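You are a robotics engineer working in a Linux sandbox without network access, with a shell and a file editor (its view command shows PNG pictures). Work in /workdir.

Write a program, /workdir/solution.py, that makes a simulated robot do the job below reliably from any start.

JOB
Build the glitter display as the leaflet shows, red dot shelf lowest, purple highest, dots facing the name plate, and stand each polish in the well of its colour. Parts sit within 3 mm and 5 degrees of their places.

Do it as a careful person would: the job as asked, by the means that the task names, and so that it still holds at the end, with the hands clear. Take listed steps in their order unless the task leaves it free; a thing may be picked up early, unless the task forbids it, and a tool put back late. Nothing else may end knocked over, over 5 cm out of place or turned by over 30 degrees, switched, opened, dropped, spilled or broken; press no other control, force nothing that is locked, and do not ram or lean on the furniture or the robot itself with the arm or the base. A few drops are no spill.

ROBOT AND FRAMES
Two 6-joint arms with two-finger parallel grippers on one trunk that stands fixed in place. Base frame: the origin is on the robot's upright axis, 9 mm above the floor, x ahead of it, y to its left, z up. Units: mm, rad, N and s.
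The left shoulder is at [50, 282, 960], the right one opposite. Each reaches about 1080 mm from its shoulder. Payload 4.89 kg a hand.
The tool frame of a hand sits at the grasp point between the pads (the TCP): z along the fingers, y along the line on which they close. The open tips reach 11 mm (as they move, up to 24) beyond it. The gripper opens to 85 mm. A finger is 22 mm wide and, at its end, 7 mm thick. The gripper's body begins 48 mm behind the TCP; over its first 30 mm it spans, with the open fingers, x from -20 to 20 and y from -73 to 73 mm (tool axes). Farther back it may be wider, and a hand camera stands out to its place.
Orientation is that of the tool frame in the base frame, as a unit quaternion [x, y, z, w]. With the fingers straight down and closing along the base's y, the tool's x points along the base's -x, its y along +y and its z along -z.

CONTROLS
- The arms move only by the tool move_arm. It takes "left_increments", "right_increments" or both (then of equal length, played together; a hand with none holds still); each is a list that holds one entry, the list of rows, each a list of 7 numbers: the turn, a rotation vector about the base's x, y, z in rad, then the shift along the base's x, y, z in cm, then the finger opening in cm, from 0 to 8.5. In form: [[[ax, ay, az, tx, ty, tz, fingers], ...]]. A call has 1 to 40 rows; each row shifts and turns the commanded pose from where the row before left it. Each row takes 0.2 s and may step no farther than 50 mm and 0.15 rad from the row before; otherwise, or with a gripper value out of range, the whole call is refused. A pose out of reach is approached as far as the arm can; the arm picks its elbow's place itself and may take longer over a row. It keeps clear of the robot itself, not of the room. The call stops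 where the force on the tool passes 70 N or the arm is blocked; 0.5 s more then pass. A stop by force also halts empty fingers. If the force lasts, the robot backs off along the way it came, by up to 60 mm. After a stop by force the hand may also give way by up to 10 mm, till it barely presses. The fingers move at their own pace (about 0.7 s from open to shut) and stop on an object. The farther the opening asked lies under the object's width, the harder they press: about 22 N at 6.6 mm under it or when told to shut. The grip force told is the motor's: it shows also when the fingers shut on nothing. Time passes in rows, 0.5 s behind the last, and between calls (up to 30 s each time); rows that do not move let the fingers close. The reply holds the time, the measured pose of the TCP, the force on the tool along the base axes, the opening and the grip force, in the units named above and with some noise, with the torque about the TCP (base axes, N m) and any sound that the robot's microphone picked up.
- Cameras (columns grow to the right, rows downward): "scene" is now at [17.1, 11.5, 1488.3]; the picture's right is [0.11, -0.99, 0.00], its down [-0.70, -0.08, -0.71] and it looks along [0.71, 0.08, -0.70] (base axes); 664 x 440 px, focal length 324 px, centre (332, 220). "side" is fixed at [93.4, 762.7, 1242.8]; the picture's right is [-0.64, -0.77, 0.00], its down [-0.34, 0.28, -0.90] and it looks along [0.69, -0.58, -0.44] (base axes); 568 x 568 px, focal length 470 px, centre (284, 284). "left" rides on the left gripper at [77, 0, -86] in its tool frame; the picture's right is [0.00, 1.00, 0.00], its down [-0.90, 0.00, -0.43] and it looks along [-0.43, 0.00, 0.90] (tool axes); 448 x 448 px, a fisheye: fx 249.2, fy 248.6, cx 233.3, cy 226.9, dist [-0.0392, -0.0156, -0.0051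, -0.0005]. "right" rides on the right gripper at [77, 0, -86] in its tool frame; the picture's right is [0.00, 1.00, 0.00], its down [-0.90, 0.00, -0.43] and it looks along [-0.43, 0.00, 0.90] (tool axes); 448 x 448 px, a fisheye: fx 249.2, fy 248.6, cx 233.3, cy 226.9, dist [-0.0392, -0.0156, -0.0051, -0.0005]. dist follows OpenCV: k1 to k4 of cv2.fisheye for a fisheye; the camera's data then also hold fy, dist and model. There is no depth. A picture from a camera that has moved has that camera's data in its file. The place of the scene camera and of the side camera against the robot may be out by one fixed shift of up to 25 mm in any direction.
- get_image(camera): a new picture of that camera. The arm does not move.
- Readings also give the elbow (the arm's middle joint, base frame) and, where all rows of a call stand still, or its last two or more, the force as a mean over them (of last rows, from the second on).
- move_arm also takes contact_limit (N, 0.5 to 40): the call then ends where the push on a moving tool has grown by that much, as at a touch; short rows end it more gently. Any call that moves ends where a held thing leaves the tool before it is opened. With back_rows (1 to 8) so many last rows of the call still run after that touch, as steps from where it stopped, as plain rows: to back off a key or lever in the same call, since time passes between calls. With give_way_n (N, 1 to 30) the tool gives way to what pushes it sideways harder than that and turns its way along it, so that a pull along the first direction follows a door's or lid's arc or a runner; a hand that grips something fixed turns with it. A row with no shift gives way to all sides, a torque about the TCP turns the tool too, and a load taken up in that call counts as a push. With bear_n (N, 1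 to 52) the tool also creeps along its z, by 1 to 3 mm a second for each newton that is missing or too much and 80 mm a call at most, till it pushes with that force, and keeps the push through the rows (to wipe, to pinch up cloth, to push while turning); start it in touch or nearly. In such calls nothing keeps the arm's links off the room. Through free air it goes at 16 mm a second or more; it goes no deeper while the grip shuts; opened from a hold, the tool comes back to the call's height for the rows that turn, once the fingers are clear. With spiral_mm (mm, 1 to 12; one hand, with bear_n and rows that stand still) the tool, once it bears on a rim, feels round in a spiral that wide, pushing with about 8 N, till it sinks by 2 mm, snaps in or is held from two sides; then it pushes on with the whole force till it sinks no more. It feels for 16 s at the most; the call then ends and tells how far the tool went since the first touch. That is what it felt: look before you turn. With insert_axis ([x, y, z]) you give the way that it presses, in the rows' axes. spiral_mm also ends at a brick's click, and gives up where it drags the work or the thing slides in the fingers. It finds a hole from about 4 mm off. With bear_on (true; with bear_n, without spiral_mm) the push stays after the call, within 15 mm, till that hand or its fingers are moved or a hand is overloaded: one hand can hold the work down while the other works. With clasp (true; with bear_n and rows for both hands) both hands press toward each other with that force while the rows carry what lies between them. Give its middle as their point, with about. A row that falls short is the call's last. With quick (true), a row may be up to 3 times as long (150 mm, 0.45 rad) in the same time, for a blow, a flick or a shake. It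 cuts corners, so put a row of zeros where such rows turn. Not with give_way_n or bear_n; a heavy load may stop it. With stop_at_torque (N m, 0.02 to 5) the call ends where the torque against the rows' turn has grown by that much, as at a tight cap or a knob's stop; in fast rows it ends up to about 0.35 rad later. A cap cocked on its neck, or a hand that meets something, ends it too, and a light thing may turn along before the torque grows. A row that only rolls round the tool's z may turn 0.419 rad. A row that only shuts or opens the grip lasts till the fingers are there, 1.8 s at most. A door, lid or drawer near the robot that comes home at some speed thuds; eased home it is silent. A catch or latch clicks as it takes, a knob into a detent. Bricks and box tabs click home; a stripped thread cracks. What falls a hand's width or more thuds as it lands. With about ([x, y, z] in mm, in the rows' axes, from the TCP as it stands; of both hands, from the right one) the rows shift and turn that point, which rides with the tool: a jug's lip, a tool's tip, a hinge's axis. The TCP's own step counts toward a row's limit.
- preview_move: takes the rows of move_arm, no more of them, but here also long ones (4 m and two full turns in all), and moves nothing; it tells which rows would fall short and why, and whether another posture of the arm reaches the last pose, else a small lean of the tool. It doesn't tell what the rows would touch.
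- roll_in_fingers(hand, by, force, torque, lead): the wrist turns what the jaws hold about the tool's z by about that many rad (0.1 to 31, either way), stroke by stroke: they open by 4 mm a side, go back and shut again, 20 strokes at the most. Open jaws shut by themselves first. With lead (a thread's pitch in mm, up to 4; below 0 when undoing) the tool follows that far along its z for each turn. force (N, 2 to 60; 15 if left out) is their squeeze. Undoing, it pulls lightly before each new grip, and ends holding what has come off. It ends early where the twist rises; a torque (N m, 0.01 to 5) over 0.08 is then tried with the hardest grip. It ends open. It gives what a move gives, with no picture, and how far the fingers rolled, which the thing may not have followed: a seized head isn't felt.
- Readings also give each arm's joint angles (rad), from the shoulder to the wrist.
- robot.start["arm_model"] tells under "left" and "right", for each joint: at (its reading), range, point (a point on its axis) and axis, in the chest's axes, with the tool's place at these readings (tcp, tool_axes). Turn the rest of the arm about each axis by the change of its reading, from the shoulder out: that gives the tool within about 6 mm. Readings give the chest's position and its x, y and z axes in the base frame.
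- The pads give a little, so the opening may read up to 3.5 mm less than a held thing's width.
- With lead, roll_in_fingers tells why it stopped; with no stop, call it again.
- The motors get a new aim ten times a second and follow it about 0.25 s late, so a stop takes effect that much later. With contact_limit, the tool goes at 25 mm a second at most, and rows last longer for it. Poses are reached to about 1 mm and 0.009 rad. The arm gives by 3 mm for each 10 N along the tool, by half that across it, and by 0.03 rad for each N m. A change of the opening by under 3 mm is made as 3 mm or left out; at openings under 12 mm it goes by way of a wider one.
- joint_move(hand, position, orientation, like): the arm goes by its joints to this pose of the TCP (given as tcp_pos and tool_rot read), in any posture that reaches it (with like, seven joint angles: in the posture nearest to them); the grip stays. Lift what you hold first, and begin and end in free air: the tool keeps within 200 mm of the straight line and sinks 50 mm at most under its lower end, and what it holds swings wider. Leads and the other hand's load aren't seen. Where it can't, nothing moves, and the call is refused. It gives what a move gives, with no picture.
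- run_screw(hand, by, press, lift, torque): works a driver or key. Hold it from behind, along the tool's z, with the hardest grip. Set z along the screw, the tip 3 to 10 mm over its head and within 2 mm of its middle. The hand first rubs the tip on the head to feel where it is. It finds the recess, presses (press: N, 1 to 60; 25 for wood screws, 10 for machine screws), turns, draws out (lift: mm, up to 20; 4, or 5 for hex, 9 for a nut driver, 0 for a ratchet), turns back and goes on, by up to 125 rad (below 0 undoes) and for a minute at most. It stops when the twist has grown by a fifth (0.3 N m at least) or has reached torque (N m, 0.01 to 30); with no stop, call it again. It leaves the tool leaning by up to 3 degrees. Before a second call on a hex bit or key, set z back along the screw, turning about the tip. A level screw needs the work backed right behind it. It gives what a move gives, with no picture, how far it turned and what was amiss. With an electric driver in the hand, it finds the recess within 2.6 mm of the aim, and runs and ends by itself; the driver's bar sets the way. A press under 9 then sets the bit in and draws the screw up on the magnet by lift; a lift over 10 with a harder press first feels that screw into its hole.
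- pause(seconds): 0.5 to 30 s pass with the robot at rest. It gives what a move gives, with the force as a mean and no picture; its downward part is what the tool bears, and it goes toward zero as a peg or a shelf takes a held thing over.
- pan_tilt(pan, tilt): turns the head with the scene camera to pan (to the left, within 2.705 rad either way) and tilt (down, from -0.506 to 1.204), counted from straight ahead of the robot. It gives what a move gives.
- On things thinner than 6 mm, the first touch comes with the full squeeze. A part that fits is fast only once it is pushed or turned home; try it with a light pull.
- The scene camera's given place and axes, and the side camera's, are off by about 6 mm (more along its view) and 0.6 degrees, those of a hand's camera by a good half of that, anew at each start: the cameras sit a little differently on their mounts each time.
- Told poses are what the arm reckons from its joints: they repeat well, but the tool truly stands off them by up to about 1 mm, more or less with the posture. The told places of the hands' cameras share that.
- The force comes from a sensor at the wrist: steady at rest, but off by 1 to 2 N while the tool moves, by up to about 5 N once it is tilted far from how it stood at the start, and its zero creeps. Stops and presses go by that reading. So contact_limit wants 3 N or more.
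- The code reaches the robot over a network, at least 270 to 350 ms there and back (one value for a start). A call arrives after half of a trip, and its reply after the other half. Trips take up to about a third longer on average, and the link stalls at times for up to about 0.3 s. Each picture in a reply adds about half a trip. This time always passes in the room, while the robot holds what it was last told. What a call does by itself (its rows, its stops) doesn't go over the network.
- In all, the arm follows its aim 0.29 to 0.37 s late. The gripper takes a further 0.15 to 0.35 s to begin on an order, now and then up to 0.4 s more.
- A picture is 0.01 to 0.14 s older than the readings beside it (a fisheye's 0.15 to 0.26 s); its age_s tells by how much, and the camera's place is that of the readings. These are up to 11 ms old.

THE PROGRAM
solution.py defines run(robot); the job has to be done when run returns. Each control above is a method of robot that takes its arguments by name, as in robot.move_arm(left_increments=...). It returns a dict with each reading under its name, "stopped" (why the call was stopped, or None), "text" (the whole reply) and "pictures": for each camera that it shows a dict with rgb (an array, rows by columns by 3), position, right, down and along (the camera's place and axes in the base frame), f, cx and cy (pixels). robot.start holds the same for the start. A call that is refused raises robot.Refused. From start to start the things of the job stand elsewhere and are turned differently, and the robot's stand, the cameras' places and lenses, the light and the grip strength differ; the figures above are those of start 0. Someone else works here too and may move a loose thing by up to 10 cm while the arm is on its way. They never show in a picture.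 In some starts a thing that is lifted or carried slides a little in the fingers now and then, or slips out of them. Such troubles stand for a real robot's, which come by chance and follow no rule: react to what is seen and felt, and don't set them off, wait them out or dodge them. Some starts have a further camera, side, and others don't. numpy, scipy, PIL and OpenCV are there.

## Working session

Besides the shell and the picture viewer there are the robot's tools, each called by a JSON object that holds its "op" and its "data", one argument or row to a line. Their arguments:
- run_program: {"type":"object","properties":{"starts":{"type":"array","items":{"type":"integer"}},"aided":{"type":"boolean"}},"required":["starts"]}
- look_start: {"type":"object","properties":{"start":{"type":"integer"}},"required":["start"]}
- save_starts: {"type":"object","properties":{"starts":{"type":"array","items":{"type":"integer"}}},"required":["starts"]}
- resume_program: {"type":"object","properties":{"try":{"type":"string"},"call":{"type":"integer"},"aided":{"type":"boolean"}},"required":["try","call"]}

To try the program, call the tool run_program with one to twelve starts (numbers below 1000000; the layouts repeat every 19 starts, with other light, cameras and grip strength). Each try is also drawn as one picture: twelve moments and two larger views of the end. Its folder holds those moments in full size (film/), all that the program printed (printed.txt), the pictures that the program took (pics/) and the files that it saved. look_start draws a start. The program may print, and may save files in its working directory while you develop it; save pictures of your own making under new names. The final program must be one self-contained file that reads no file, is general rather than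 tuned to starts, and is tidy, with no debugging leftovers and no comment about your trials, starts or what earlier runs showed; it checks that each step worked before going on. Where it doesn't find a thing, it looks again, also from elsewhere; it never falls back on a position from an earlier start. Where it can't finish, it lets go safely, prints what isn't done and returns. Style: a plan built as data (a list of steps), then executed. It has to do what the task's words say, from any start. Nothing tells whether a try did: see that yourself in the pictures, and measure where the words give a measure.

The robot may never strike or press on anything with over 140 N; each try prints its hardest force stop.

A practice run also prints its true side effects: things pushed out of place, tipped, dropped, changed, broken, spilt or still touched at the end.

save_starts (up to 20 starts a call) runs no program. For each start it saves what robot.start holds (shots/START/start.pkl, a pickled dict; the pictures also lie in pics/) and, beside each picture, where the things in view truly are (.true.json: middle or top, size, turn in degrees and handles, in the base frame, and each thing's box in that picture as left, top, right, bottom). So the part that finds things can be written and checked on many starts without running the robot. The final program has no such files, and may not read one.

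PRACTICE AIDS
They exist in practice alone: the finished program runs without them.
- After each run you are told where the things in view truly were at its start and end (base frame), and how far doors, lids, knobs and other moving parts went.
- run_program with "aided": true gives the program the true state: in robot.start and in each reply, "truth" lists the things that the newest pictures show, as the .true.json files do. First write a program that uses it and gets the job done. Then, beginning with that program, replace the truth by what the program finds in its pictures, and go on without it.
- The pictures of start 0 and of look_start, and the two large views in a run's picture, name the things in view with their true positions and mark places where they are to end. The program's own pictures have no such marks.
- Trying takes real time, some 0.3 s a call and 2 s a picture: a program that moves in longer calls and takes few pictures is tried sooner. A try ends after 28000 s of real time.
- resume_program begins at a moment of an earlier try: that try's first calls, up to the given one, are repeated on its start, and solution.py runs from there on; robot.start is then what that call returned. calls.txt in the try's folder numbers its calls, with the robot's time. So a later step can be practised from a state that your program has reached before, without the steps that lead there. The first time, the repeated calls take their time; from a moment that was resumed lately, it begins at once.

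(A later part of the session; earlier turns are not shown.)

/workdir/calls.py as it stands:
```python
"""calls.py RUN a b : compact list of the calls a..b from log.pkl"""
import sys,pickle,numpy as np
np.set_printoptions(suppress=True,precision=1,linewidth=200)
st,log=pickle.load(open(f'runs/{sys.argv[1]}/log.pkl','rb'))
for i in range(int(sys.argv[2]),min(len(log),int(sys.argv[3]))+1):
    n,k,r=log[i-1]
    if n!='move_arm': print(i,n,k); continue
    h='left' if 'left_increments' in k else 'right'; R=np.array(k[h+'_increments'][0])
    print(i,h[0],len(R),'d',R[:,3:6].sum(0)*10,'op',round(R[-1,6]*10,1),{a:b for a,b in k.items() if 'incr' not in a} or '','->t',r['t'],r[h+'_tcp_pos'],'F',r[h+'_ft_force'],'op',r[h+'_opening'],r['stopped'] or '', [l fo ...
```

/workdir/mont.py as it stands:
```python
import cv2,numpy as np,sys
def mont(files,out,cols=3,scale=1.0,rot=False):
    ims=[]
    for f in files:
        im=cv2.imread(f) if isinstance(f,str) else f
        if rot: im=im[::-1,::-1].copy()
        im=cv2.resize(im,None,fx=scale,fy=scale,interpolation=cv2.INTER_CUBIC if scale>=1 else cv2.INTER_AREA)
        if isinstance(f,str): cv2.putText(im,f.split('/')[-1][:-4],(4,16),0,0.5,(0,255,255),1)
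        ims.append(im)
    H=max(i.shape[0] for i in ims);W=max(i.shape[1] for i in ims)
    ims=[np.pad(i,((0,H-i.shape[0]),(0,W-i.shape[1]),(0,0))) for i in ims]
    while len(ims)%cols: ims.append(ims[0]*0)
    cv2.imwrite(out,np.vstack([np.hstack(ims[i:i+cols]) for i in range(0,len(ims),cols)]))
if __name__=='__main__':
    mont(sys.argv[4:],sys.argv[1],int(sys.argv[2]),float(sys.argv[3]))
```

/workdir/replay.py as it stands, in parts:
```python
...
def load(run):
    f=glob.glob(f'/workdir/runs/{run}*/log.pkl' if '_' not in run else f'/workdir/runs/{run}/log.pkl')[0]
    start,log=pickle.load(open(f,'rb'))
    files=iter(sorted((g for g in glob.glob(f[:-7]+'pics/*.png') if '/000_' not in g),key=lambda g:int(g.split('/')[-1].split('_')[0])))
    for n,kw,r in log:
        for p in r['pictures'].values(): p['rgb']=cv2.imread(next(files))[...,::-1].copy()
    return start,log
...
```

```bash
cd /workdir && python3 calls.py 008_start7 186 196; echo; python3 calls.py 008_start7 302 306; echo; python3 calls.py 008_start0 169 175; echo; python3 calls.py 008_start6 248 252; echo; python3 calls.py 008_start11 336 355; python3 - <<'E'
import pickle
st,log=pickle.load(open('/workdir/runs/008_start7/log.pkl','rb'))
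print(log[188][2]['text'])
st,log=pickle.load(open('/workdir/runs/008_start0/log.pkl','rb'))
print(log[170][2]['text'])
E
```

```text
186 l 19 d [-124.9 -336.4  -96.7] op 85.0  ->t 465.6 [731.4, -69.5, 855.2] F [0.8, 0.1, 0.4] op 85.1  
187 get_image {'camera': 'left'}
188 l 1 d [0. 0. 0.] op 30.5  ->t 468.1 [731.4, -69.5, 855.2] F [0.9, 0.1, 0.5] op 30.4  
189 l 7 d [ -0.2   0.  -45. ] op 30.5 {'contact_limit': 6} ->t 470.9 [731.8, -69.3, 810.5] F [0.3, 0.0, 0.2] op 30.4  
190 l 4 d [ 0.  0. 45.] op 30.5  ->t 472.8 [731.3, -69.1, 855.5] F [0.5, 0.4, 0.1] op 30.8  
191 l 1 d [0. 0. 0.] op 85.0  ->t 474.5 [731.3, -69.1, 855.4] F [0.4, 0.3, 0.1] op 84.9  
192 l 7 d [0. 0. 0.] op 85.0  ->t 477.5 [731.3, -69.1, 855.4] F [0.5, 0.4, -0.2] op 84.9  
193 get_image {'camera': 'left'}
194 l 1 d [0. 0. 0.] op 30.5  ->t 480.1 [731.3, -69.1, 855.4] F [0.5, 0.5, 0.1] op 31.3  
195 l 7 d [  0.1   0.  -45. ] op 30.5 {'contact_limit': 6} ->t 482.9 [731.6, -69.2, 810.8] F [0.3, 0.0, 0.3] op 31.3  
196 l 4 d [ 0.  0. 45.] op 30.5  ->t 484.8 [731.7, -69.0, 855.6] F [0.5, 0.2, -0.1] op 31.3  

302 l 1 d [0. 0. 0.] op 30.5  ->t 729.1 [737.4, -134.1, 856.3] F [-0.1, -0.2, -0.2] op 30.4  
303 l 7 d [ -0.3  -0.1 -45. ] op 30.5 {'contact_limit': 6} ->t 731.9 [737.6, -134.3, 812.1] F [0.1, 0.0, 0.4] op 30.4  
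304 l 4 d [ 0.  0. 45.] op 30.5  ->t 733.7 [737.2, -134.0, 856.8] F [-0.1, -0.3, -0.4] op 30.8  
305 l 4 d [ 0.  0. 45.] op 30.5  ->t 735.5 [737.3, -133.9, 901.4] F [0.1, -0.2, -1.1] op 30.8  
306 l 1 d [0. 0. 0.] op 85.0  ->t 737.7 [737.3, -133.9, 901.3] F [-0.1, -0.4, -1.2] op 85.1  

169 r 1 d [0. 0. 0.] op 0.0  ->t 457.4 [644.4, -378.9, 810.2] F [0.0, 1.0, 1.3] op 18.9  
170 get_image {'camera': 'right'}
171 r 22 d [221.4 408.7 117.6] op 0.0  ->t 463.6 [864.8, 28.8, 927.9] F [-0.1, 0.0, 0.6] op 18.9  
172 r 1 d [0. 0. 0.] op 0.0  ->t 464.9 [864.8, 28.8, 927.9] F [-0.1, -0.1, 1.0] op 18.9  
173 r 1 d [0. 0. 0.] op 27.9  ->t 466.5 [864.8, 28.8, 927.9] F [0.1, 0.0, 1.3] op 27.6  
174 r 4 d [ 0.  0. 45.] op 27.9  ->t 468.5 [865.0, 29.1, 972.8] F [0.5, 0.1, 0.7] op 27.6  
175 r 1 d [0. 0. 0.] op 85.0  ->t 470.6 [865.0, 29.1, 972.8] F [0.4, 0.0, 0.8] op 85.2  

248 get_image {'camera': 'left'}
249 l 25 d [-315.8  491.7  151.4] op 85.0  ->t 628.3 [479.6, 480.9, 1049.2] F [-0.6, 0.1, -0.4] op 85.1  
250 r 15 d [ 137.2   75.1 -194.6] op 85.0  ->t 632.3 [612.5, -402.5, 856.5] F [0.8, 0.1, 0.0] op 85.1  
251 r 7 d [ 4.6 -2.4 -1.1] op 85.0  ->t 635.2 [617.4, -405.4, 855.8] F [0.8, 0.1, 0.3] op 85.1  
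252 get_image {'camera': 'right'}

336 l 7 d [  0.   -2.1 -17. ] op 0.0 {'contact_limit': 7} ->t 856.3 [889.3, 69.1, 802.0] F [-0.4, 0.5, 1.7] op 12.1 stopped in row 6 (left hand): the force on the tool changed by as much as was asked; the commanded pose now lies on the row's line, as far along as the tool got 
337 l 1 d [0.  0.  6.6] op 0.0  ->t 857.5 [888.7, 69.1, 807.2] F [0.6, 2.7, -0.8] op 12.1  
338 l 7 d [  1.1  -1.  -17. ] op 0.0 {'contact_limit': 7} ->t 859.6 [890.3, 68.7, 802.0] F [0.0, 3.2, 1.3] op 12.1 stopped in row 6 (left hand): the force on the tool changed by as much as was asked; the commanded pose now lies on the row's line, as far along as the tool got 
339 l 1 d [0.  0.  6.6] op 0.0  ->t 860.8 [889.9, 68.4, 808.1] F [1.6, 3.9, -0.5] op 12.1  
340 l 5 d [-0.8  0.9 32. ] op 0.0  ->t 862.8 [888.5, 68.0, 840.1] F [0.9, -0.2, -0.1] op 12.1  
341 get_image {'camera': 'left'}
342 l 11 d [  0.2  -0.  -48.7] op 0.0 {'contact_limit': 7} ->t 867.0 [888.0, 69.3, 801.6] F [-0.1, 2.3, 2.4] op 12.1 stopped in row 11 (left hand): the force on the tool changed by as much as was asked; the commanded pose now lies on the row's line, as far along as the tool got 
343 l 1 d [0.  0.  7.2] op 0.0  ->t 868.3 [888.3, 69.1, 808.3] F [1.7, 2.4, -0.1] op 12.1  
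344 l 7 d [  3.5   0.3 -17. ] op 0.0 {'contact_limit': 7} ->t 870.5 [889.4, 69.3, 801.8] F [0.3, 1.1, 1.9] op 12.1 stopped in row 7 (left hand): the force on the tool changed by as much as was asked; the commanded pose now lies on the row's line, as far along as the tool got 
345 l 1 d [0. 0. 7.] op 0.0  ->t 871.7 [888.9, 69.2, 808.5] F [0.1, 0.3, 0.3] op 12.1  
346 l 7 d [  1.2   1.9 -17. ] op 0.0 {'contact_limit': 7} ->t 873.8 [888.1, 70.5, 801.5] F [0.0, -0.1, 0.7] op 12.1 stopped in row 6 (left hand): the force on the tool changed by as much as was asked; the commanded pose now lies on the row's line, as far along as the tool got 
347 l 1 d [0.  0.  7.3] op 0.0  ->t 875.0 [887.5, 70.3, 808.8] F [0.5, 0.1, 0.0] op 12.1  
348 l 7 d [  0.7   0.7 -17. ] op 0.0 {'contact_limit': 7} ->t 877.2 [886.9, 71.0, 801.3] F [1.3, -1.2, 1.8] op 12.1 stopped in row 7 (left hand): the force on the tool changed by as much as was asked; the commanded pose now lies on the row's line, as far along as the tool got 
349 l 1 d [0.  0.  7.5] op 0.0  ->t 878.4 [887.6, 70.9, 808.3] F [0.7, 0.1, 0.0] op 12.1  
350 l 7 d [  1.   -1.4 -17. ] op 0.0 {'contact_limit': 7} ->t 880.7 [886.7, 70.4, 801.1] F [1.6, -0.6, 1.6] op 12.1 stopped in row 7 (left hand): the force on the tool changed by as much as was asked; the commanded pose now lies on the row's line, as far along as the tool got 
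351 l 1 d [0.  0.  7.7] op 0.0  ->t 882.0 [887.0, 70.7, 807.8] F [0.6, 0.6, 0.1] op 12.1  
352 l 7 d [  2.1  -2.4 -17. ] op 0.0 {'contact_limit': 7} ->t 883.2 [887.0, 70.6, 807.9] F [0.6, 0.6, 0.2] op 12.1  
353 l 1 d [0. 0. 3.] op 0.0  ->t 884.4 [887.0, 70.5, 811.6] F [1.2, 0.1, -0.4] op 12.1  
354 l 1 d [0. 0. 0.] op 0.0  ->t 885.6 [886.9, 70.6, 811.4] F [1.1, 0.1, -0.5] op 12.1  
355 l 1 d [0. 0. 0.] op 16.1  ->t 887.2 [886.9, 70.6, 811.4] F [0.6, -0.2, 0.4] op 16.1  
t: 470.9
left_tcp_pos: [731.8, -69.3, 810.5]
left_tool_rot: [0.259, 0.966, -0.002, -0.001]
left_ft_force: [0.3, 0.0, 0.2]
left_wrist_torque: [0.0, 0.06, 0.0]
left_opening: 30.4
left_grip_force: 0.1
left_joint angles: [0.466, 0.986, 0.0, 0.955, 1.941, 1.566, -0.058]
left_elbow: [373.1, 254.2, 1195.1]
right_tcp_pos: [479.7, -480.5, 1050.1]
right_tool_rot: [-0.001, 1.0, 0.001, 0.0]
right_ft_force: [0.0, -0.2, 0.8]
right_wrist_torque: [-0.01, 0.0, 0.01]
right_opening: 85.1
right_grip_force: 0.1
right_joint angles: [-0.466, -0.19, 0.0, 1.979, 1.789, 1.569, -0.468]
right_elbow: [-9.0, -378.2, 1377.1]
left joints allow a turn about the tool's z of: [2.967, -2.967]
chest position: [-0.0, 0.1, 960.1]
chest axes: [[1.0, 0.0, 0.0], [0.0, 1.0, 0.0], [0.0, 0.0, 1.0]]
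head pan, tilt: [0.3, 0.719]
t: 463.6
left_tcp_pos: [480.3, 477.9, 1050.4]
left_tool_rot: [-0.001, 1.0, 0.001, 0.0]
left_ft_force: [-0.1, -0.2, 1.3]
left_mean force: [-0.13, -0.22, 1.18]
left_wrist_torque: [0.02, -0.01, 0.01]
left_opening: 85.2
left_grip_force: 0.1
left_joint angles: [-0.457, -0.19, 0.0, 1.979, 1.791, 1.571, -0.456]
left_elbow: [-8.9, 378.0, 1377.0]
right_tcp_pos: [864.8, 28.8, 927.9]
right_tool_rot: [-0.127, 0.981, 0.02, 0.146]
right_ft_force: [-0.1, 0.0, 0.6]
right_mean force: [0.01, 0.07, 0.6]
right_wrist_torque: [-0.01, 0.03, 0.03]
right_opening: 18.9
right_grip_force: 21.4
right_joint angles: [0.372, 1.007, 0.0, 0.709, 2.009, 1.602, 0.11]
right_elbow: [391.9, -283.1, 1186.9]
right joints allow a turn about the tool's z of: [2.793, -3.142]
chest position: [-0.1, -0.2, 960.0]
chest axes: [[1.0, 0.0, 0.0], [0.0, 1.0, 0.0], [0.0, 0.0, 1.0]]
head pan, tilt: [0.112, 0.775]
```

```bash
cd /workdir && python3 - <<'E'
import pickle,numpy as np,glob
np.set_printoptions(suppress=True,precision=2,linewidth=200)
st,log=pickle.load(open('/workdir/runs/008_start11/log.pkl','rb'))
print([l for l in log[351][2]['text'].split('\n') if not l.startswith(('left_','right_','chest','head'))], log[351][2].keys())
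st,log=pickle.load(open('/workdir/runs/008_start6/log.pkl','rb'))
print(np.array(log[249][1]['right_increments'][0])*[1,1,1,10,10,10,10])
from collections import Counter
import re
C=Counter()
for f in glob.glob('runs/008*/log.pkl'):
    st,log=pickle.load(open(f,'rb'))
    for n,k,r in log:
        if n=='move_arm':
            for l in r['text'].split('\n'):
                if not l.startswith(('left_','right_','chest','head','t:')) and 'allow a turn' not in l: C[re.sub(r'[\d.]+','#',l)[:260]]+=1
for k,v in C.most_common(): print(v,k)
E
```

```text
['t: 883.2', 'left hand out of reach, approached as far as the arm can: row 1 (row 1: joint 3 at its end (1 is at the shoulder); short by 4.0 mm and 0.017 rad)', "left joints allow a turn about the tool's z of: [2.967, -2.967]"] dict_keys(['stopped', 'text', 't', 'left_tcp_pos', 'left_tool_rot', 'left_ft_force', 'left_wrist_torque', 'left_opening', 'left_grip_force', 'left_joint angles', 'left_elbow', 'left hand out of reach, approached as far as the arm can', 'right_tcp_pos', 'right_tool_rot', 'right_ft_force', 'right_wrist_torque', 'right_opening', 'right_grip_force', 'right_joint angles', 'right_elbow', "left joints allow a turn about the tool's z of", 'chest position', 'chest axes', 'head pan, tilt', 'truth', 'pictures'])
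[[  0.     0.    -0.     0.     0.     0.    85.  ]
 [ -0.     0.    -0.     0.     0.     0.    85.  ]
 [ -0.    -0.01  -0.02  15.25   8.34   0.    85.  ]
 [ -0.    -0.01  -0.03  15.25   8.34 -21.62  85.  ]
 [ -0.    -0.01  -0.03  15.25   8.34 -21.62  85.  ]
 [ -0.    -0.01  -0.03  15.25   8.34 -21.62  85.  ]
 [ -0.    -0.01  -0.03  15.25   8.34 -21.62  85.  ]
 [ -0.    -0.01  -0.03  15.25   8.34 -21.62  85.  ]
 [ -0.    -0.01  -0.03  15.25   8.34 -21.62  85.  ]
 [ -0.    -0.01  -0.03  15.25   8.34 -21.62  85.  ]
 [  0.    -0.01  -0.03  15.25   8.34 -21.62  85.  ]
 [  0.    -0.    -0.     0.     0.     0.    85.  ]
 [  0.    -0.    -0.     0.     0.   -21.62  85.  ]
 [ -0.    -0.     0.     0.     0.     0.    85.  ]
 [ -0.     0.     0.     0.     0.     0.    85.  ]]
192 stopped in row # (left hand): the force on the tool changed by as much as was asked; the commanded pose now lies on the row's line, as far along as the tool got
107 stopped in row # (right hand): the force on the tool changed by as much as was asked; the commanded pose now lies on the row's line, as far along as the tool got
3 stopped in row # (left hand): the held thing left the tool; the commanded pose is now the measured one
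2 left hand out of reach, approached as far as the arm can: row # (row #: joint # at its end (# is at the shoulder); short by # mm and # rad)
```

```bash
cd /workdir && python3 - <<'E'
import pickle,numpy as np,glob
np.set_printoptions(suppress=True,precision=2,linewidth=200)
for f in sorted(glob.glob('runs/008*/log.pkl'))[:12:2]:
    st,log=pickle.load(open(f,'rb'))
    last=st; D=[]
    for n,k,r in log:
        if n!='move_arm': continue
        h='left' if 'left_increments' in k else 'right'; R=np.array(k[h+'_increments'][0])
        if not r['stopped'] and not last.get('stopped') and len(R)>6:
            D.append((R[:,3:6]*10,np.subtract(r[h+'_tcp_pos'],last[h+'_tcp_pos'])))
        last=r
    e0=np.array([R.sum(0)-d for R,d in D]); e1=np.array([R.round().sum(0)-d for R,d in D])
    best=[]
    for a in np.radians(np.arange(-45,45,0.1)):
        M=np.array([[np.cos(a),-np.sin(a),0],[np.sin(a),np.cos(a),0],[0,0,1]])
        e=np.array([(R@M).round().sum(0)@M.T-d for R,d in D]); best.append((np.sqrt((e**2).mean()),np.degrees(a),e.std(0)))
    print(f,len(D),e0.std(0),abs(e0).max(0),e1.std(0),min(best,key=lambda b:b[0]))
E
```

```text
runs/008_start0/log.pkl 60 [0.5  0.55 0.84] [1.39 1.24 3.8 ] [3.57 3.89 3.31] (np.float64(3.327519832397519), np.float64(38.500000000001194), array([3.62, 2.87, 3.31]))
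runs/008_start12/log.pkl 88 [0.47 0.47 1.04] [1.57 1.33 3.7 ] [3.53 2.77 3.28] (np.float64(3.0342290465455872), np.float64(-22.999999999999687), array([2.71, 3.03, 3.28]))
runs/008_start16/log.pkl 97 [0.59 0.5  2.02] [ 3.31  2.69 16.98] [3.44 3.34 3.41] (np.float64(3.2263063048562324), np.float64(-5.199999999999434), array([3.26, 2.86, 3.41]))
runs/008_start3/log.pkl 80 [0.56 0.51 1.03] [1.78 1.4  3.9 ] [3.95 3.94 3.56] (np.float64(3.3427019261648647), np.float64(-40.79999999999994), array([3.45, 2.92, 3.56]))
runs/008_start5/log.pkl 114 [0.6  0.5  1.13] [2.41 1.84 4.5 ] [4.02 3.95 3.75] (np.float64(3.608170057304399), np.float64(-14.499999999999565), array([3.34, 3.68, 3.75]))
runs/008_start7/log.pkl 112 [0.49 0.4  0.88] [1.32 1.28 4.3 ] [3.07 2.68 3.11] (np.float64(2.8080642242066505), np.float64(-32.699999999999825), array([2.42, 2.79, 3.11]))
```

```bash
cd /workdir && python3 calls.py 008_start7 178 186 | cut -c1-190; echo; python3 calls.py 008_start6 222 251 | grep " r " | cut -c1-190; echo;  python3 calls.py 008_start0 132 171 | grep " r " | cut -c1-190
```

```text
178 get_image {'camera': 'left'}
179 l 19 d [101.2 261.9 145.7] op 0.0  ->t 449.8 [856.0, 267.4, 955.5] F [0.0, 0.1, -0.4] op 18.4  
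180 get_image {'camera': 'left'}
181 l 11 d [  0.1  -0.2 -49. ] op 0.0 {'contact_limit': 7} ->t 454.2 [856.3, 267.3, 907.5] F [0.5, -0.4, 1.9] op 18.4  
182 l 1 d [0. 0. 0.] op 27.4  ->t 455.7 [856.4, 267.2, 906.5] F [0.0, -0.3, 0.5] op 27.1  
183 l 4 d [ 0.  0. 45.] op 27.4  ->t 457.5 [856.6, 267.5, 951.6] F [0.1, -0.2, -0.2] op 27.1  
184 l 1 d [0. 0. 0.] op 85.0  ->t 459.5 [856.5, 267.5, 951.5] F [0.2, -0.1, 0.0] op 85.1  
185 get_image {'camera': 'left'}
186 l 19 d [-124.9 -336.4  -96.7] op 85.0  ->t 465.6 [731.4, -69.5, 855.2] F [0.8, 0.1, 0.4] op 85.1  

222 r 20 d [  81.2 -397.6  -66.5] op 85.0  ->t 562.5 [923.0, -333.8, 854.2] F [0.3, 0.2, 0.6] op 85.1  
224 r 1 d [0. 0. 0.] op 30.5  ->t 565.0 [923.0, -333.8, 854.3] F [0.7, -0.1, 0.7] op 30.7  
225 r 7 d [  0.1   0.2 -45. ] op 30.5 {'contact_limit': 6} ->t 567.8 [923.0, -333.9, 809.4] F [0.6, 0.3, 0.3] op 30.7  
226 r 1 d [0. 0. 0.] op 0.0  ->t 569.3 [923.0, -334.0, 809.8] F [0.5, -0.3, 0.6] op 18.9  
228 r 23 d [-79.8 450.7 116. ] op 0.0  ->t 575.4 [843.2, 118.1, 925.1] F [0.9, -0.5, 0.3] op 18.9  
230 r 11 d [  0.  -0. -49.] op 0.0 {'contact_limit': 7} ->t 579.7 [843.6, 117.6, 879.7] F [0.0, -0.5, 4.3] op 18.9  
231 r 1 d [0. 0. 0.] op 27.9  ->t 581.6 [843.7, 117.7, 879.9] F [1.0, 0.7, 0.1] op 27.5  
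232 r 4 d [ 0.  0. 45.] op 27.9  ->t 583.4 [843.4, 117.9, 921.7] F [0.5, 0.1, -0.7] op 27.5  
233 r 1 d [0. 0. 0.] op 85.0  ->t 585.3 [843.4, 117.9, 921.7] F [0.6, -0.2, -0.2] op 85.1  
235 r 28 d [-366.2 -595.   128.7] op 85.0  ->t 593.4 [475.7, -477.6, 1051.1] F [0.3, 0.2, 1.7] op 85.1  
250 r 15 d [ 137.2   75.1 -194.6] op 85.0  ->t 632.3 [612.5, -402.5, 856.5] F [0.8, 0.1, 0.0] op 85.1  
251 r 7 d [ 4.6 -2.4 -1.1] op 85.0  ->t 635.2 [617.4, -405.4, 855.8] F [0.8, 0.1, 0.3] op 85.1  

132 r 7 d [ -0.3  -0.1 -50. ] op 30.5 {'contact_limit': 6} ->t 361.2 [928.7, -273.9, 808.0] F [-0.5, 0.6, 1.9] op 30.8  
133 r 1 d [0. 0. 0.] op 0.0  ->t 362.9 [928.6, -273.8, 808.1] F [-0.5, 1.1, 2.3] op 18.9  
135 r 21 d [-18.7 380.5 145. ] op 0.0  ->t 368.8 [910.5, 107.9, 952.6] F [0.1, -0.1, 1.2] op 18.9  
137 r 11 d [  0.3  -0.1 -49. ] op 0.0 {'contact_limit': 7} ->t 373.3 [911.2, 107.0, 906.0] F [0.1, 0.5, 5.4] op 18.9  
138 r 1 d [0. 0. 0.] op 27.9  ->t 374.9 [911.2, 107.1, 904.1] F [0.4, 0.1, 2.5] op 27.6  
139 r 4 d [ 0.  0. 45.] op 27.9  ->t 376.9 [911.5, 107.1, 948.7] F [0.0, -0.2, 1.3] op 27.6  
140 r 1 d [0. 0. 0.] op 85.0  ->t 378.9 [911.4, 107.1, 948.7] F [0.0, -0.2, 1.4] op 84.8  
142 r 21 d [ 143.8 -398.4  -92.7] op 85.0  ->t 385.2 [1055.1, -291.9, 856.1] F [-0.5, 0.6, 2.0] op 84.8  
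144 r 1 d [0. 0. 0.] op 30.5  ->t 388.1 [1055.1, -291.9, 856.2] F [-0.4, 0.7, 2.0] op 30.8  
145 r 7 d [  1.1   0.1 -50. ] op 30.5 {'contact_limit': 6} ->t 391.3 [1056.2, -291.7, 806.4] F [0.0, 0.6, 2.6] op 30.8  
146 r 1 d [0. 0. 0.] op 0.0  ->t 392.9 [1056.1, -291.6, 806.4] F [-0.1, 1.4, 2.6] op 18.9  
148 r 25 d [-146.4  453.8  145. ] op 0.0  ->t 399.7 [909.6, 162.1, 950.3] F [0.5, 0.2, 1.3] op 18.9  
150 r 11 d [ -0.3  -0.2 -49. ] op 0.0 {'contact_limit': 7} ->t 404.2 [910.0, 162.4, 904.3] F [0.2, 0.8, 5.1] op 18.9  
151 r 1 d [0. 0. 0.] op 27.9  ->t 406.0 [909.6, 162.1, 902.4] F [0.2, -0.1, 2.1] op 27.9  
152 r 4 d [ 0.  0. 45.] op 27.9  ->t 407.9 [909.7, 162.3, 947.1] F [0.2, 0.9, 1.6] op 27.9  
153 r 1 d [0. 0. 0.] op 85.0  ->t 410.0 [909.7, 162.3, 947.2] F [0.3, 0.9, 1.6] op 85.2  
155 r 31 d [-429.6 -645.2  104.1] op 85.0  ->t 417.9 [480.3, -483.2, 1052.3] F [1.0, 0.7, -0.1] op 85.2  
165 r 16 d [ 162.1  105.4 -196.9] op 85.0  ->t 450.1 [642.7, -378.9, 855.7] F [-0.2, 0.5, 1.1] op 85.2  
167 r 1 d [0. 0. 0.] op 30.5  ->t 452.9 [642.8, -378.8, 855.8] F [0.0, 0.5, 1.3] op 30.8  
168 r 7 d [  2.   -0.6 -45. ] op 30.5 {'contact_limit': 6} ->t 455.8 [644.4, -378.9, 810.1] F [-0.1, 0.9, 0.8] op 30.8  
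169 r 1 d [0. 0. 0.] op 0.0  ->t 457.4 [644.4, -378.9, 810.2] F [0.0, 1.0, 1.3] op 18.9  
171 r 22 d [221.4 408.7 117.6] op 0.0  ->t 463.6 [864.8, 28.8, 927.9] F [-0.1, 0.0, 0.6] op 18.9  
```

```bash
cd /workdir && for s in 2 3 4 5 6 7 9 11 12 15 16; do echo "== $s"; awk '/MOVE name plate/{f=1} f' runs/008_start$s/notes.txt | grep -E "name plate" | sed 's/name plate//' | awk '/insert/{printf "%s ", $3; next} {print}' | cut -c1-150 | head -12; done
```

```text
== 2
267 MOVE  right lean 0 roll -0.4>-1.1 at [26.7 0.0 27.0] cost 8.8 final True goal [750.8 14.6 757.4]
269 cmp  seen 1.00 e 0.98 p 1.00 d[0.2 -0.2 0.2][0.0 -0.0 -0.1] T[-0.3 -0.6 -0.4] y-0.4
272 grip  12.0
273 hand  seen 0.67 e 0.96 p 0.59 d[-0.3 0.0 -0.5][0.0 1.1 0.0] T[0.4 -0.2 0.6] y-0.3 tilt1
275 hand  seen 0.67 e 0.86 p 0.28 d[0.2 0.0 0.5][0.0 -0.1 0.0] T[-0.2 -0.1 -0.5] y-0.4 tilt1
7.3 -0.3 282 seated  seen 1.00 e 1.00 p 0.89 d[0.1 -0.1 0.0][-0.0 0.0 -0.1] T[-0.1 -0.3 -0.5] y-0.0
== 3
261 MOVE  right lean 48 roll 2.0>2.0 at [-50.0 -0.0 31.5] cost 19.9 final True goal [776.5 122.6 758.9]
263 cmp  seen 1.00 e 0.95 p 1.00 d[2.5 0.0 -0.5][-0.0 -0.0 -0.4] T[0.2 1.0 1.4] y-0.1
266 grip  12.0
267 hand  seen 0.66 e 0.47 p 0.95 d[3.5 0.0 9.5][-0.0 -4.8 0.0] T[2.4 6.6 -3.2] y0.6 tilt17
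269 hand  seen 0.66 e 0.58 p 0.76 d[0.2 0.0 -0.2][-0.0 -0.0 0.0] T[0.2 6.7 -2.8] y1.3 tilt3
0.8 274 seated  seen 0.84 e 1.00 p 0.97 d[-0.2 0.4 -0.4][-0.0 -0.0 0.4] T[-0.5 0.8 1.5] y-0.3
== 4
299 MOVE  left lean 0 roll 1.4>-0.0 at [26.7 -0.0 27.0] cost 8.8 final True goal [892.9 130.2 748.4]
301 cmp  seen 1.00 e 0.91 p 1.00 d[0.3 0.4 -0.5][0.0 -0.0 0.1] T[-0.2 -0.5 0.8] y-0.2
304 grip  12.0
305 hand  seen 0.76 e 0.84 p 0.66 d[-0.7 -0.0 -0.5][0.0 1.0 -0.0] T[0.1 -1.5 0.6] y0.6
: it slipped out of the fingers
: it slipped out of the fingers
317 ident  seen 1.00 e 0.47 p 0.75 d[0.0 0.0 0.0][-0.0 -0.0 79.7] T[-7.9 1.7 10.3] y-0.3 tilt90
317 ident  seen 1.00 e 0.53 p 0.69 d[0.0 0.0 10.1][5.6 2.9 80.4] T[-8.2 0.6 20.4] y0.4 tilt90
317 refound  False
338 ident  seen 1.00 e 0.49 p 0.80 d[0.0 0.0 0.0][0.0 0.0 80.3] T[-8.7 0.0 10.3] y0.3 tilt90
364 ident  seen 1.00 e 0.52 p 0.80 d[0.0 0.0 -6.2][-13.0 12.3 79.6] T[-7.6 3.5 3.6] y-0.1 tilt90
: the name plate is not to be seen
== 5
352 MOVE  right lean 48 roll 1.6>-2.7 at [-50.0 0.0 31.5] cost 12.9 final True goal [898.8 256.5 755.3]
355 cmp  seen 1.00 e 1.00 p 1.00 d[0.7 1.6 -0.6][-0.0 -0.0 0.1] T[-0.3 0.7 -0.3] y0.7
358 grip  11.9
359 hand  seen 0.59 e 0.82 p 0.89 d[-2.0 0.0 3.5][-0.0 0.8 0.0] T[-0.4 2.4 -2.8] y0.6
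362 hand  seen 0.62 e 1.00 p 0.69 d[1.8 0.0 -1.1][-0.0 -1.2 0.0] T[2.4 0.8 -1.6] y0.0 tilt1
8.2 0.2 369 seated  seen 0.84 e 1.00 p 0.95 d[2.1 0.3 -0.6][0.0 0.0 -0.1] T[0.3 0.6 -0.3] y-0.3
== 6
276 MOVE  right lean 0 roll -0.6>-0.5 at [0.0 0.7 27.1] cost 14.5 final False goal [640.0 120.0 734.1]
278 cmp  seen 1.00 e 0.59 p 0.86 d[3.6 2.7 -0.2][-0.0 -0.0 0.4] T[0.4 2.9 0.6] y0.5
281 grip  12.0
282 hand  seen 0.71 e 0.41 p 0.52 d[7.2 -0.0 -8.9][-0.0 -0.2 -0.0] T[-0.5 -5.0 8.7] y0.4 tilt9
284 hand  seen 0.71 e 0.32 p 0.53 d[-2.6 0.0 -1.3][0.0 1.3 0.0] T[-0.1 -1.4 11.1] y-0.2 tilt1
288 MOVE  right lean 0 roll -0.5>-1.1 at [26.8 0.0 27.0] cost 8.8 final True goal [754.5 41.8 748.1]
290 cmp  seen 1.00 e 0.98 p 1.00 d[-4.3 -4.9 -0.7][-0.0 0.0 -0.2] T[-0.3 0.1 -0.6] y-0.2
: something has been moved
290 MOVE  right lean 0 roll -0.5>-1.1 at [26.8 0.0 27.0] cost 8.8 final True goal [754.5 41.8 748.1]
292 cmp  seen 1.00 e 0.98 p 0.99 d[0.1 -0.1 -0.5][-0.0 0.0 0.2] T[-0.2 -0.0 -0.4] y-0.1
295 grip  12.0
296 hand  seen 0.67 e 0.96 p 0.57 d[-0.0 -0.0 0.9][-0.0 0.0 -0.0] T[-0.5 0.2 -0.8] y0.2
== 7
333 MOVE  left lean 0 roll 1.4>1.3 at [-26.8 0.0 27.0] cost 9.0 final True goal [720.9 194.3 744.9]
336 cmp  seen 1.00 e 0.93 p 0.96 d[0.1 0.1 -0.6][0.0 -0.0 -0.3] T[-0.8 0.6 -0.7] y-0.3
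339 grip  12.0
340 hand  seen 0.67 e 0.75 p 0.60 d[-0.1 -0.0 1.5][0.0 -1.3 -0.0] T[-0.2 0.0 -2.5] y-0.5
342 hand  seen 0.67 e 0.57 p 0.38 d[0.5 -0.0 0.3][0.0 -1.6 -0.0] T[-0.0 -0.3 -3.7] y-0.3
6.4 8.5 5.7 4.3 0.7 355 seated  seen 1.00 e 1.00 p 0.81 d[-1.3 0.1 -0.6][0.0 0.0 0.1] T[-0.8 0.2 -0.7] y-0.1
== 9
269 MOVE  left lean 0 roll 0.7>1.3 at [-26.7 0.0 27.0] cost 8.9 final True goal [731.4 203.5 762.9]
272 cmp  seen 1.00 e 1.00 p 1.00 d[2.2 0.7 -0.5][0.0 0.0 -1.8] T[-0.4 0.4 0.4] y-0.2
275 grip  12.0
276 hand  seen 0.67 e 1.00 p 0.80 d[0.1 0.0 2.0][-0.0 -2.2 0.0] T[-0.1 -0.2 -2.1] y-0.4
278 hand  seen 0.67 e 1.00 p 0.37 d[-0.2 -0.0 0.2][0.0 1.0 -0.0] T[0.3 0.2 -1.4] y0.2
6.9 7.7 7.8 6.4 4.1 1.1 293 seated  seen 1.00 e 1.00 p 0.84 d[-1.2 -0.9 -0.6][0.0 0.0 -0.1] T[-0.6 0.3 0.3] y0.1
== 11
301 MOVE  left lean 0 roll -1.3>-0.0 at [-26.8 0.0 27.0] cost 9.7 final True goal [914.5 63.0 757.9]
303 cmp  seen 1.00 e 0.81 p 1.00 d[0.1 -1.1 -0.3][-0.0 0.0 -0.1] T[-0.7 -0.9 0.6] y0.2
306 grip  12.1
307 hand  seen 0.76 e 0.59 p 0.74 d[-1.9 0.0 4.0][0.0 -1.7 -0.0] T[0.6 0.4 -2.6] y0.0
309 hand  seen 0.72 e 0.95 p 0.39 d[1.7 -0.0 -5.1][-0.0 -0.6 -0.0] T[-0.3 0.3 3.1] y0.4
15.7 7.0 6.9 6.7 7.1 6.7 7.0 325 hand  seen 0.62 e 0.97 p 0.43 d[1.6 -0.0 -4.9][-0.0 -3.6 0.0] T[0.1 -0.2 1.8] y0.0 tilt4
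8.5 6.8 6.2 14.0 6.3 6.4 6.4 341 hand  seen 0.62 e 0.97 p 0.48 d[1.5 -0.0 -4.5][-0.0 -5.2 0.0] T[0.0 -0.2 0.9] y-0.0 tilt4
5.8 6.0 5.7 5.5 5.3 12.1 : the left arm fell short
365 ident  seen 0.74 e 0.30 p 0.55 d[0.0 0.0 0.0][0.0 0.0 140.7] T[198.2 -26.4 -13.1] y-25.3
365 ident  seen 0.57 e 0.93 p 1.00 d[0.0 0.0 13.7][1.2 3.5 166.4] T[-1.3 -0.6 0.6] y0.4
365 refound  True
== 12
300 MOVE  right lean 0 roll -1.3>0.3 at [-26.8 -0.0 27.0] cost 8.8 final True goal [852.7 -105.9 757.8]
302 cmp  seen 1.00 e 0.90 p 1.00 d[0.7 -0.4 -0.2][-0.0 -0.0 0.2] T[0.7 -0.7 -0.3] y0.4
305 grip  12.0
306 hand  seen 0.76 e 0.64 p 0.76 d[-2.7 -0.0 2.5][0.0 -1.2 -0.0] T[0.5 1.8 -2.3] y-0.1
308 hand  seen 0.78 e 1.00 p 0.52 d[1.5 -0.0 -2.5][0.0 0.8 -0.0] T[-0.0 -0.4 -0.6] y-0.5
10.5 6.4 5.2 10.1 6.1 4.1 4.1 324 hand  seen 0.74 e 0.95 p 0.56 d[2.4 -0.0 -3.7][0.0 -2.3 0.0] T[0.2 -0.9 0.7] y-0.4 tilt3
10.2 10.0 9.5 11.8 8.6 10.2 12.1 340 hand  seen 0.67 e 1.00 p 0.54 d[2.4 -0.0 -3.5][0.0 -2.6 -0.0] T[-0.3 -1.1 0.2] y-0.3 tilt2
8.1 8.0 9.8 11.1 6.5 5.3 5.9 : it would not go into its seat
== 15
436 MOVE  left lean 12 roll -1.1>0.0 at [0.1 2.4 29.1] cost 12.4 final False goal [680.0 -80.0 735.8]
438 cmp  seen 1.00 e 0.28 p 0.94 d[-0.5 -1.6 -0.3][-0.0 -0.0 -2.7] T[-4.5 0.2 1.8] y-2.2
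441 grip  13.3
442 hand  seen 0.57 e 0.39 p 0.46 d[-4.3 0.0 -31.1][0.0 2.6 -0.0] T[12.9 0.1 29.2] y-0.9 tilt9
444 hand  seen 0.52 e 0.09 p 0.64 d[14.6 0.0 6.7][0.0 -1.9 0.0] T[-8.1 3.3 28.5] y-0.7 tilt9
448 MOVE  left lean 0 roll 0.0>-0.4 at [-42.0 0.0 27.0] cost 5.8 final True goal [844.0 243.6 749.9]
450 cmp  seen 1.00 e 0.50 p 0.87 d[-1.4 -2.6 -0.1][0.0 -0.0 0.6] T[-17.4 9.4 0.8] y0.6
453 grip  12.2
454 hand  seen 0.71 e 0.37 p 0.28 d[27.9 -0.0 -0.3][-0.0 -13.7 -0.0] T[-41.0 21.4 10.9] y-1.4
456 hand  seen 0.67 e 0.18 p 0.48 d[0.6 -0.0 -0.6][0.0 2.5 -0.0] T[-44.3 -16.6 10.5] y-0.9
8.6 8.2 0.5 465 seated  seen 0.84 e 0.67 p 0.79 d[-6.4 -1.3 0.1][0.0 -0.0 -0.0] T[-28.0 -9.3 -4.0] y-0.3 tilt5
== 16
268 MOVE  left lean 0 roll 1.3>0.2 at [26.7 -0.0 27.0] cost 10.5 final True goal [931.7 74.5 756.0]
271 cmp  seen 1.00 e 0.91 p 0.98 d[0.7 -0.3 -0.2][0.0 0.0 -0.1] T[-0.4 -1.0 -0.3] y-0.2
274 grip  12.0
275 hand  seen 0.74 e 0.77 p 0.64 d[0.1 -0.0 0.9][0.0 -0.2 -0.0] T[-0.3 -1.2 -0.3] y0.4
277 hand  seen 0.74 e 0.91 p 0.47 d[1.2 0.0 -2.5][-0.0 1.2 -0.0] T[-0.1 0.2 1.6] y-0.1 tilt1
7.5 8.4 11.2 3.8 3.2 3.5 8.1 293 hand  seen 0.74 e 0.91 p 0.46 d[1.2 0.0 -2.4][-0.0 1.2 -0.0] T[-0.6 0.5 1.7] y0.2 tilt1
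3.1 7.2 2.8 11.2 3.5 6.9 7.9 309 hand  seen 0.71 e 0.90 p 0.48 d[2.8 -0.0 -3.4][-0.0 -3.7 -0.0] T[-1.2 1.3 4.2] y-0.2 tilt2
4.3 9.3 10.5 10.3 10.2 12.6 : the left arm fell short
333 ident  seen 1.00 e 0.33 p 0.72 d[0.0 0.0 0.0][-0.0 -0.0 56.3] T[199.0 -110.5 -18.1] y82.3 tilt4
333 ident  seen 0.72 e 0.91 p 0.95 d[0.0 0.0 18.4][7.0 -1.9 153.4] T[-0.8 -0.0 0.3] y-0.4 tilt4
333 refound  True
333 MOVE  left lean 48 roll -2.9>-0.7 at [48.7 0.0 36.0] cost 25.8 final False goal [720.0 160.0 741.9]
```

```bash
cd /workdir && cat pick.py; ls runs/008_start12/film | tail -5; ls runs/008_start12/pics | tail -4; python3 calls.py 008_start12 307 324 | cut -c1-150; python3 pick.py 3 1.2 008_start12:302,308 008_start11:309 008_start15:438,450,465
```

```text
import sys,glob,cv2
from mont import mont
ims=[]
for a in sys.argv[3:]:
    run,ns=a.split(':'); d=f'/workdir/runs/{run}/'
    idx=[int(l.split()[0]) for l in open(d+'calls.txt') if 'get_image' in l]; fs=sorted((f for f in glob.glob(d+'pics/*.png') if '/000_' not in f),key=lambda g:int(g.split('/')[-1].split('_')[0]))
    idx=idx[len(idx)-len(fs):]
    for n in map(int,ns.split(',')):
        j=min(range(len(idx)),key=lambda j:abs(idx[j]-n)); im=((cv2.imread(fs[j])[::-1,::-1]/255.)**.7*255).astype('uint8').copy(); cv2.putText(im,f'{run[4:]}:{idx[j]}',(4,20),0,.7,(0,255,255),2); ims.append(im)
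mont(ims,'/workdir/pics/a.png',int(sys.argv[1]),float(sys.argv[2]))
07_364s.png
08_454s.png
09_568s.png
10_710s.png
11_833s.png
365_right.json
365_right.png
382_right.json
382_right.png
307 r 19 d [172.9  52.4  60.1] op 0.0  ->t 754.0 [825.7, -106.2, 844.8] F [0.9, -0.3, -0.2] op 12.0  
308 get_image {'camera': 'right'}
309 r 11 d [  1.    0.7 -51.5] op 0.0 {'contact_limit': 7} ->t 758.0 [826.5, -105.4, 807.5] F [1.1, -0.3, 1.8] op 12.0 stopped in row 10 (right hand):
310 r 1 d [0. 0. 3.] op 0.0  ->t 759.1 [826.4, -105.4, 810.6] F [0.3, 0.4, -0.8] op 12.0  
311 r 7 d [  0.8   2.1 -17.5] op 0.0 {'contact_limit': 7} ->t 761.3 [827.6, -103.1, 803.4] F [0.4, -0.7, -0.8] op 12.0 stopped in row 7 (right hand): 
312 r 1 d [0.  0.  6.6] op 0.0  ->t 762.5 [827.7, -103.5, 809.9] F [0.4, -0.3, -1.5] op 12.0  
313 r 7 d [ -1.2   1.4 -17. ] op 0.0 {'contact_limit': 7} ->t 764.7 [826.6, -102.8, 802.2] F [0.9, -0.2, -1.3] op 12.0 stopped in row 7 (right hand): 
314 r 1 d [0.  0.  7.8] op 0.0  ->t 765.8 [826.6, -102.1, 810.3] F [-0.1, 0.2, -1.8] op 12.0  
315 r 7 d [ -2.    1.1 -17. ] op 0.0 {'contact_limit': 7} ->t 767.7 [824.4, -102.5, 807.1] F [0.5, -2.9, -1.7] op 12.0 stopped in row 5 (right hand): 
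316 r 1 d [0. 0. 3.] op 0.0  ->t 768.9 [824.4, -100.8, 809.9] F [0.4, -0.7, -1.1] op 12.0  
317 r 7 d [ -0.7  -0.8 -17.1] op 0.0 {'contact_limit': 7} ->t 770.8 [823.3, -102.9, 803.1] F [-0.2, -1.2, -0.5] op 12.0 stopped in row 6 (right hand):
318 r 1 d [0.  0.  6.9] op 0.0  ->t 772.0 [823.5, -101.6, 810.1] F [0.0, -0.5, -0.9] op 12.0  
319 r 7 d [  1.3  -1.9 -17. ] op 0.0 {'contact_limit': 7} ->t 774.3 [825.3, -103.4, 801.1] F [0.3, 0.2, 0.7] op 12.0 stopped in row 7 (right hand): th
320 r 1 d [0.  0.  8.9] op 0.0  ->t 775.5 [825.0, -103.6, 810.0] F [-0.5, -0.6, -1.7] op 12.0  
321 r 7 d [  1.1  -1.4 -17. ] op 0.0 {'contact_limit': 7} ->t 777.8 [826.6, -104.3, 801.1] F [-0.1, 2.2, 1.2] op 12.0 stopped in row 7 (right hand): t
322 r 1 d [0.  0.  8.9] op 0.0  ->t 779.0 [826.0, -105.2, 810.0] F [0.7, -0.2, -0.6] op 12.0  
323 r 5 d [-1.1  1.  32. ] op 0.0  ->t 780.9 [825.0, -104.2, 842.3] F [-0.5, 0.3, -1.8] op 12.0  
324 get_image {'camera': 'right'}
```

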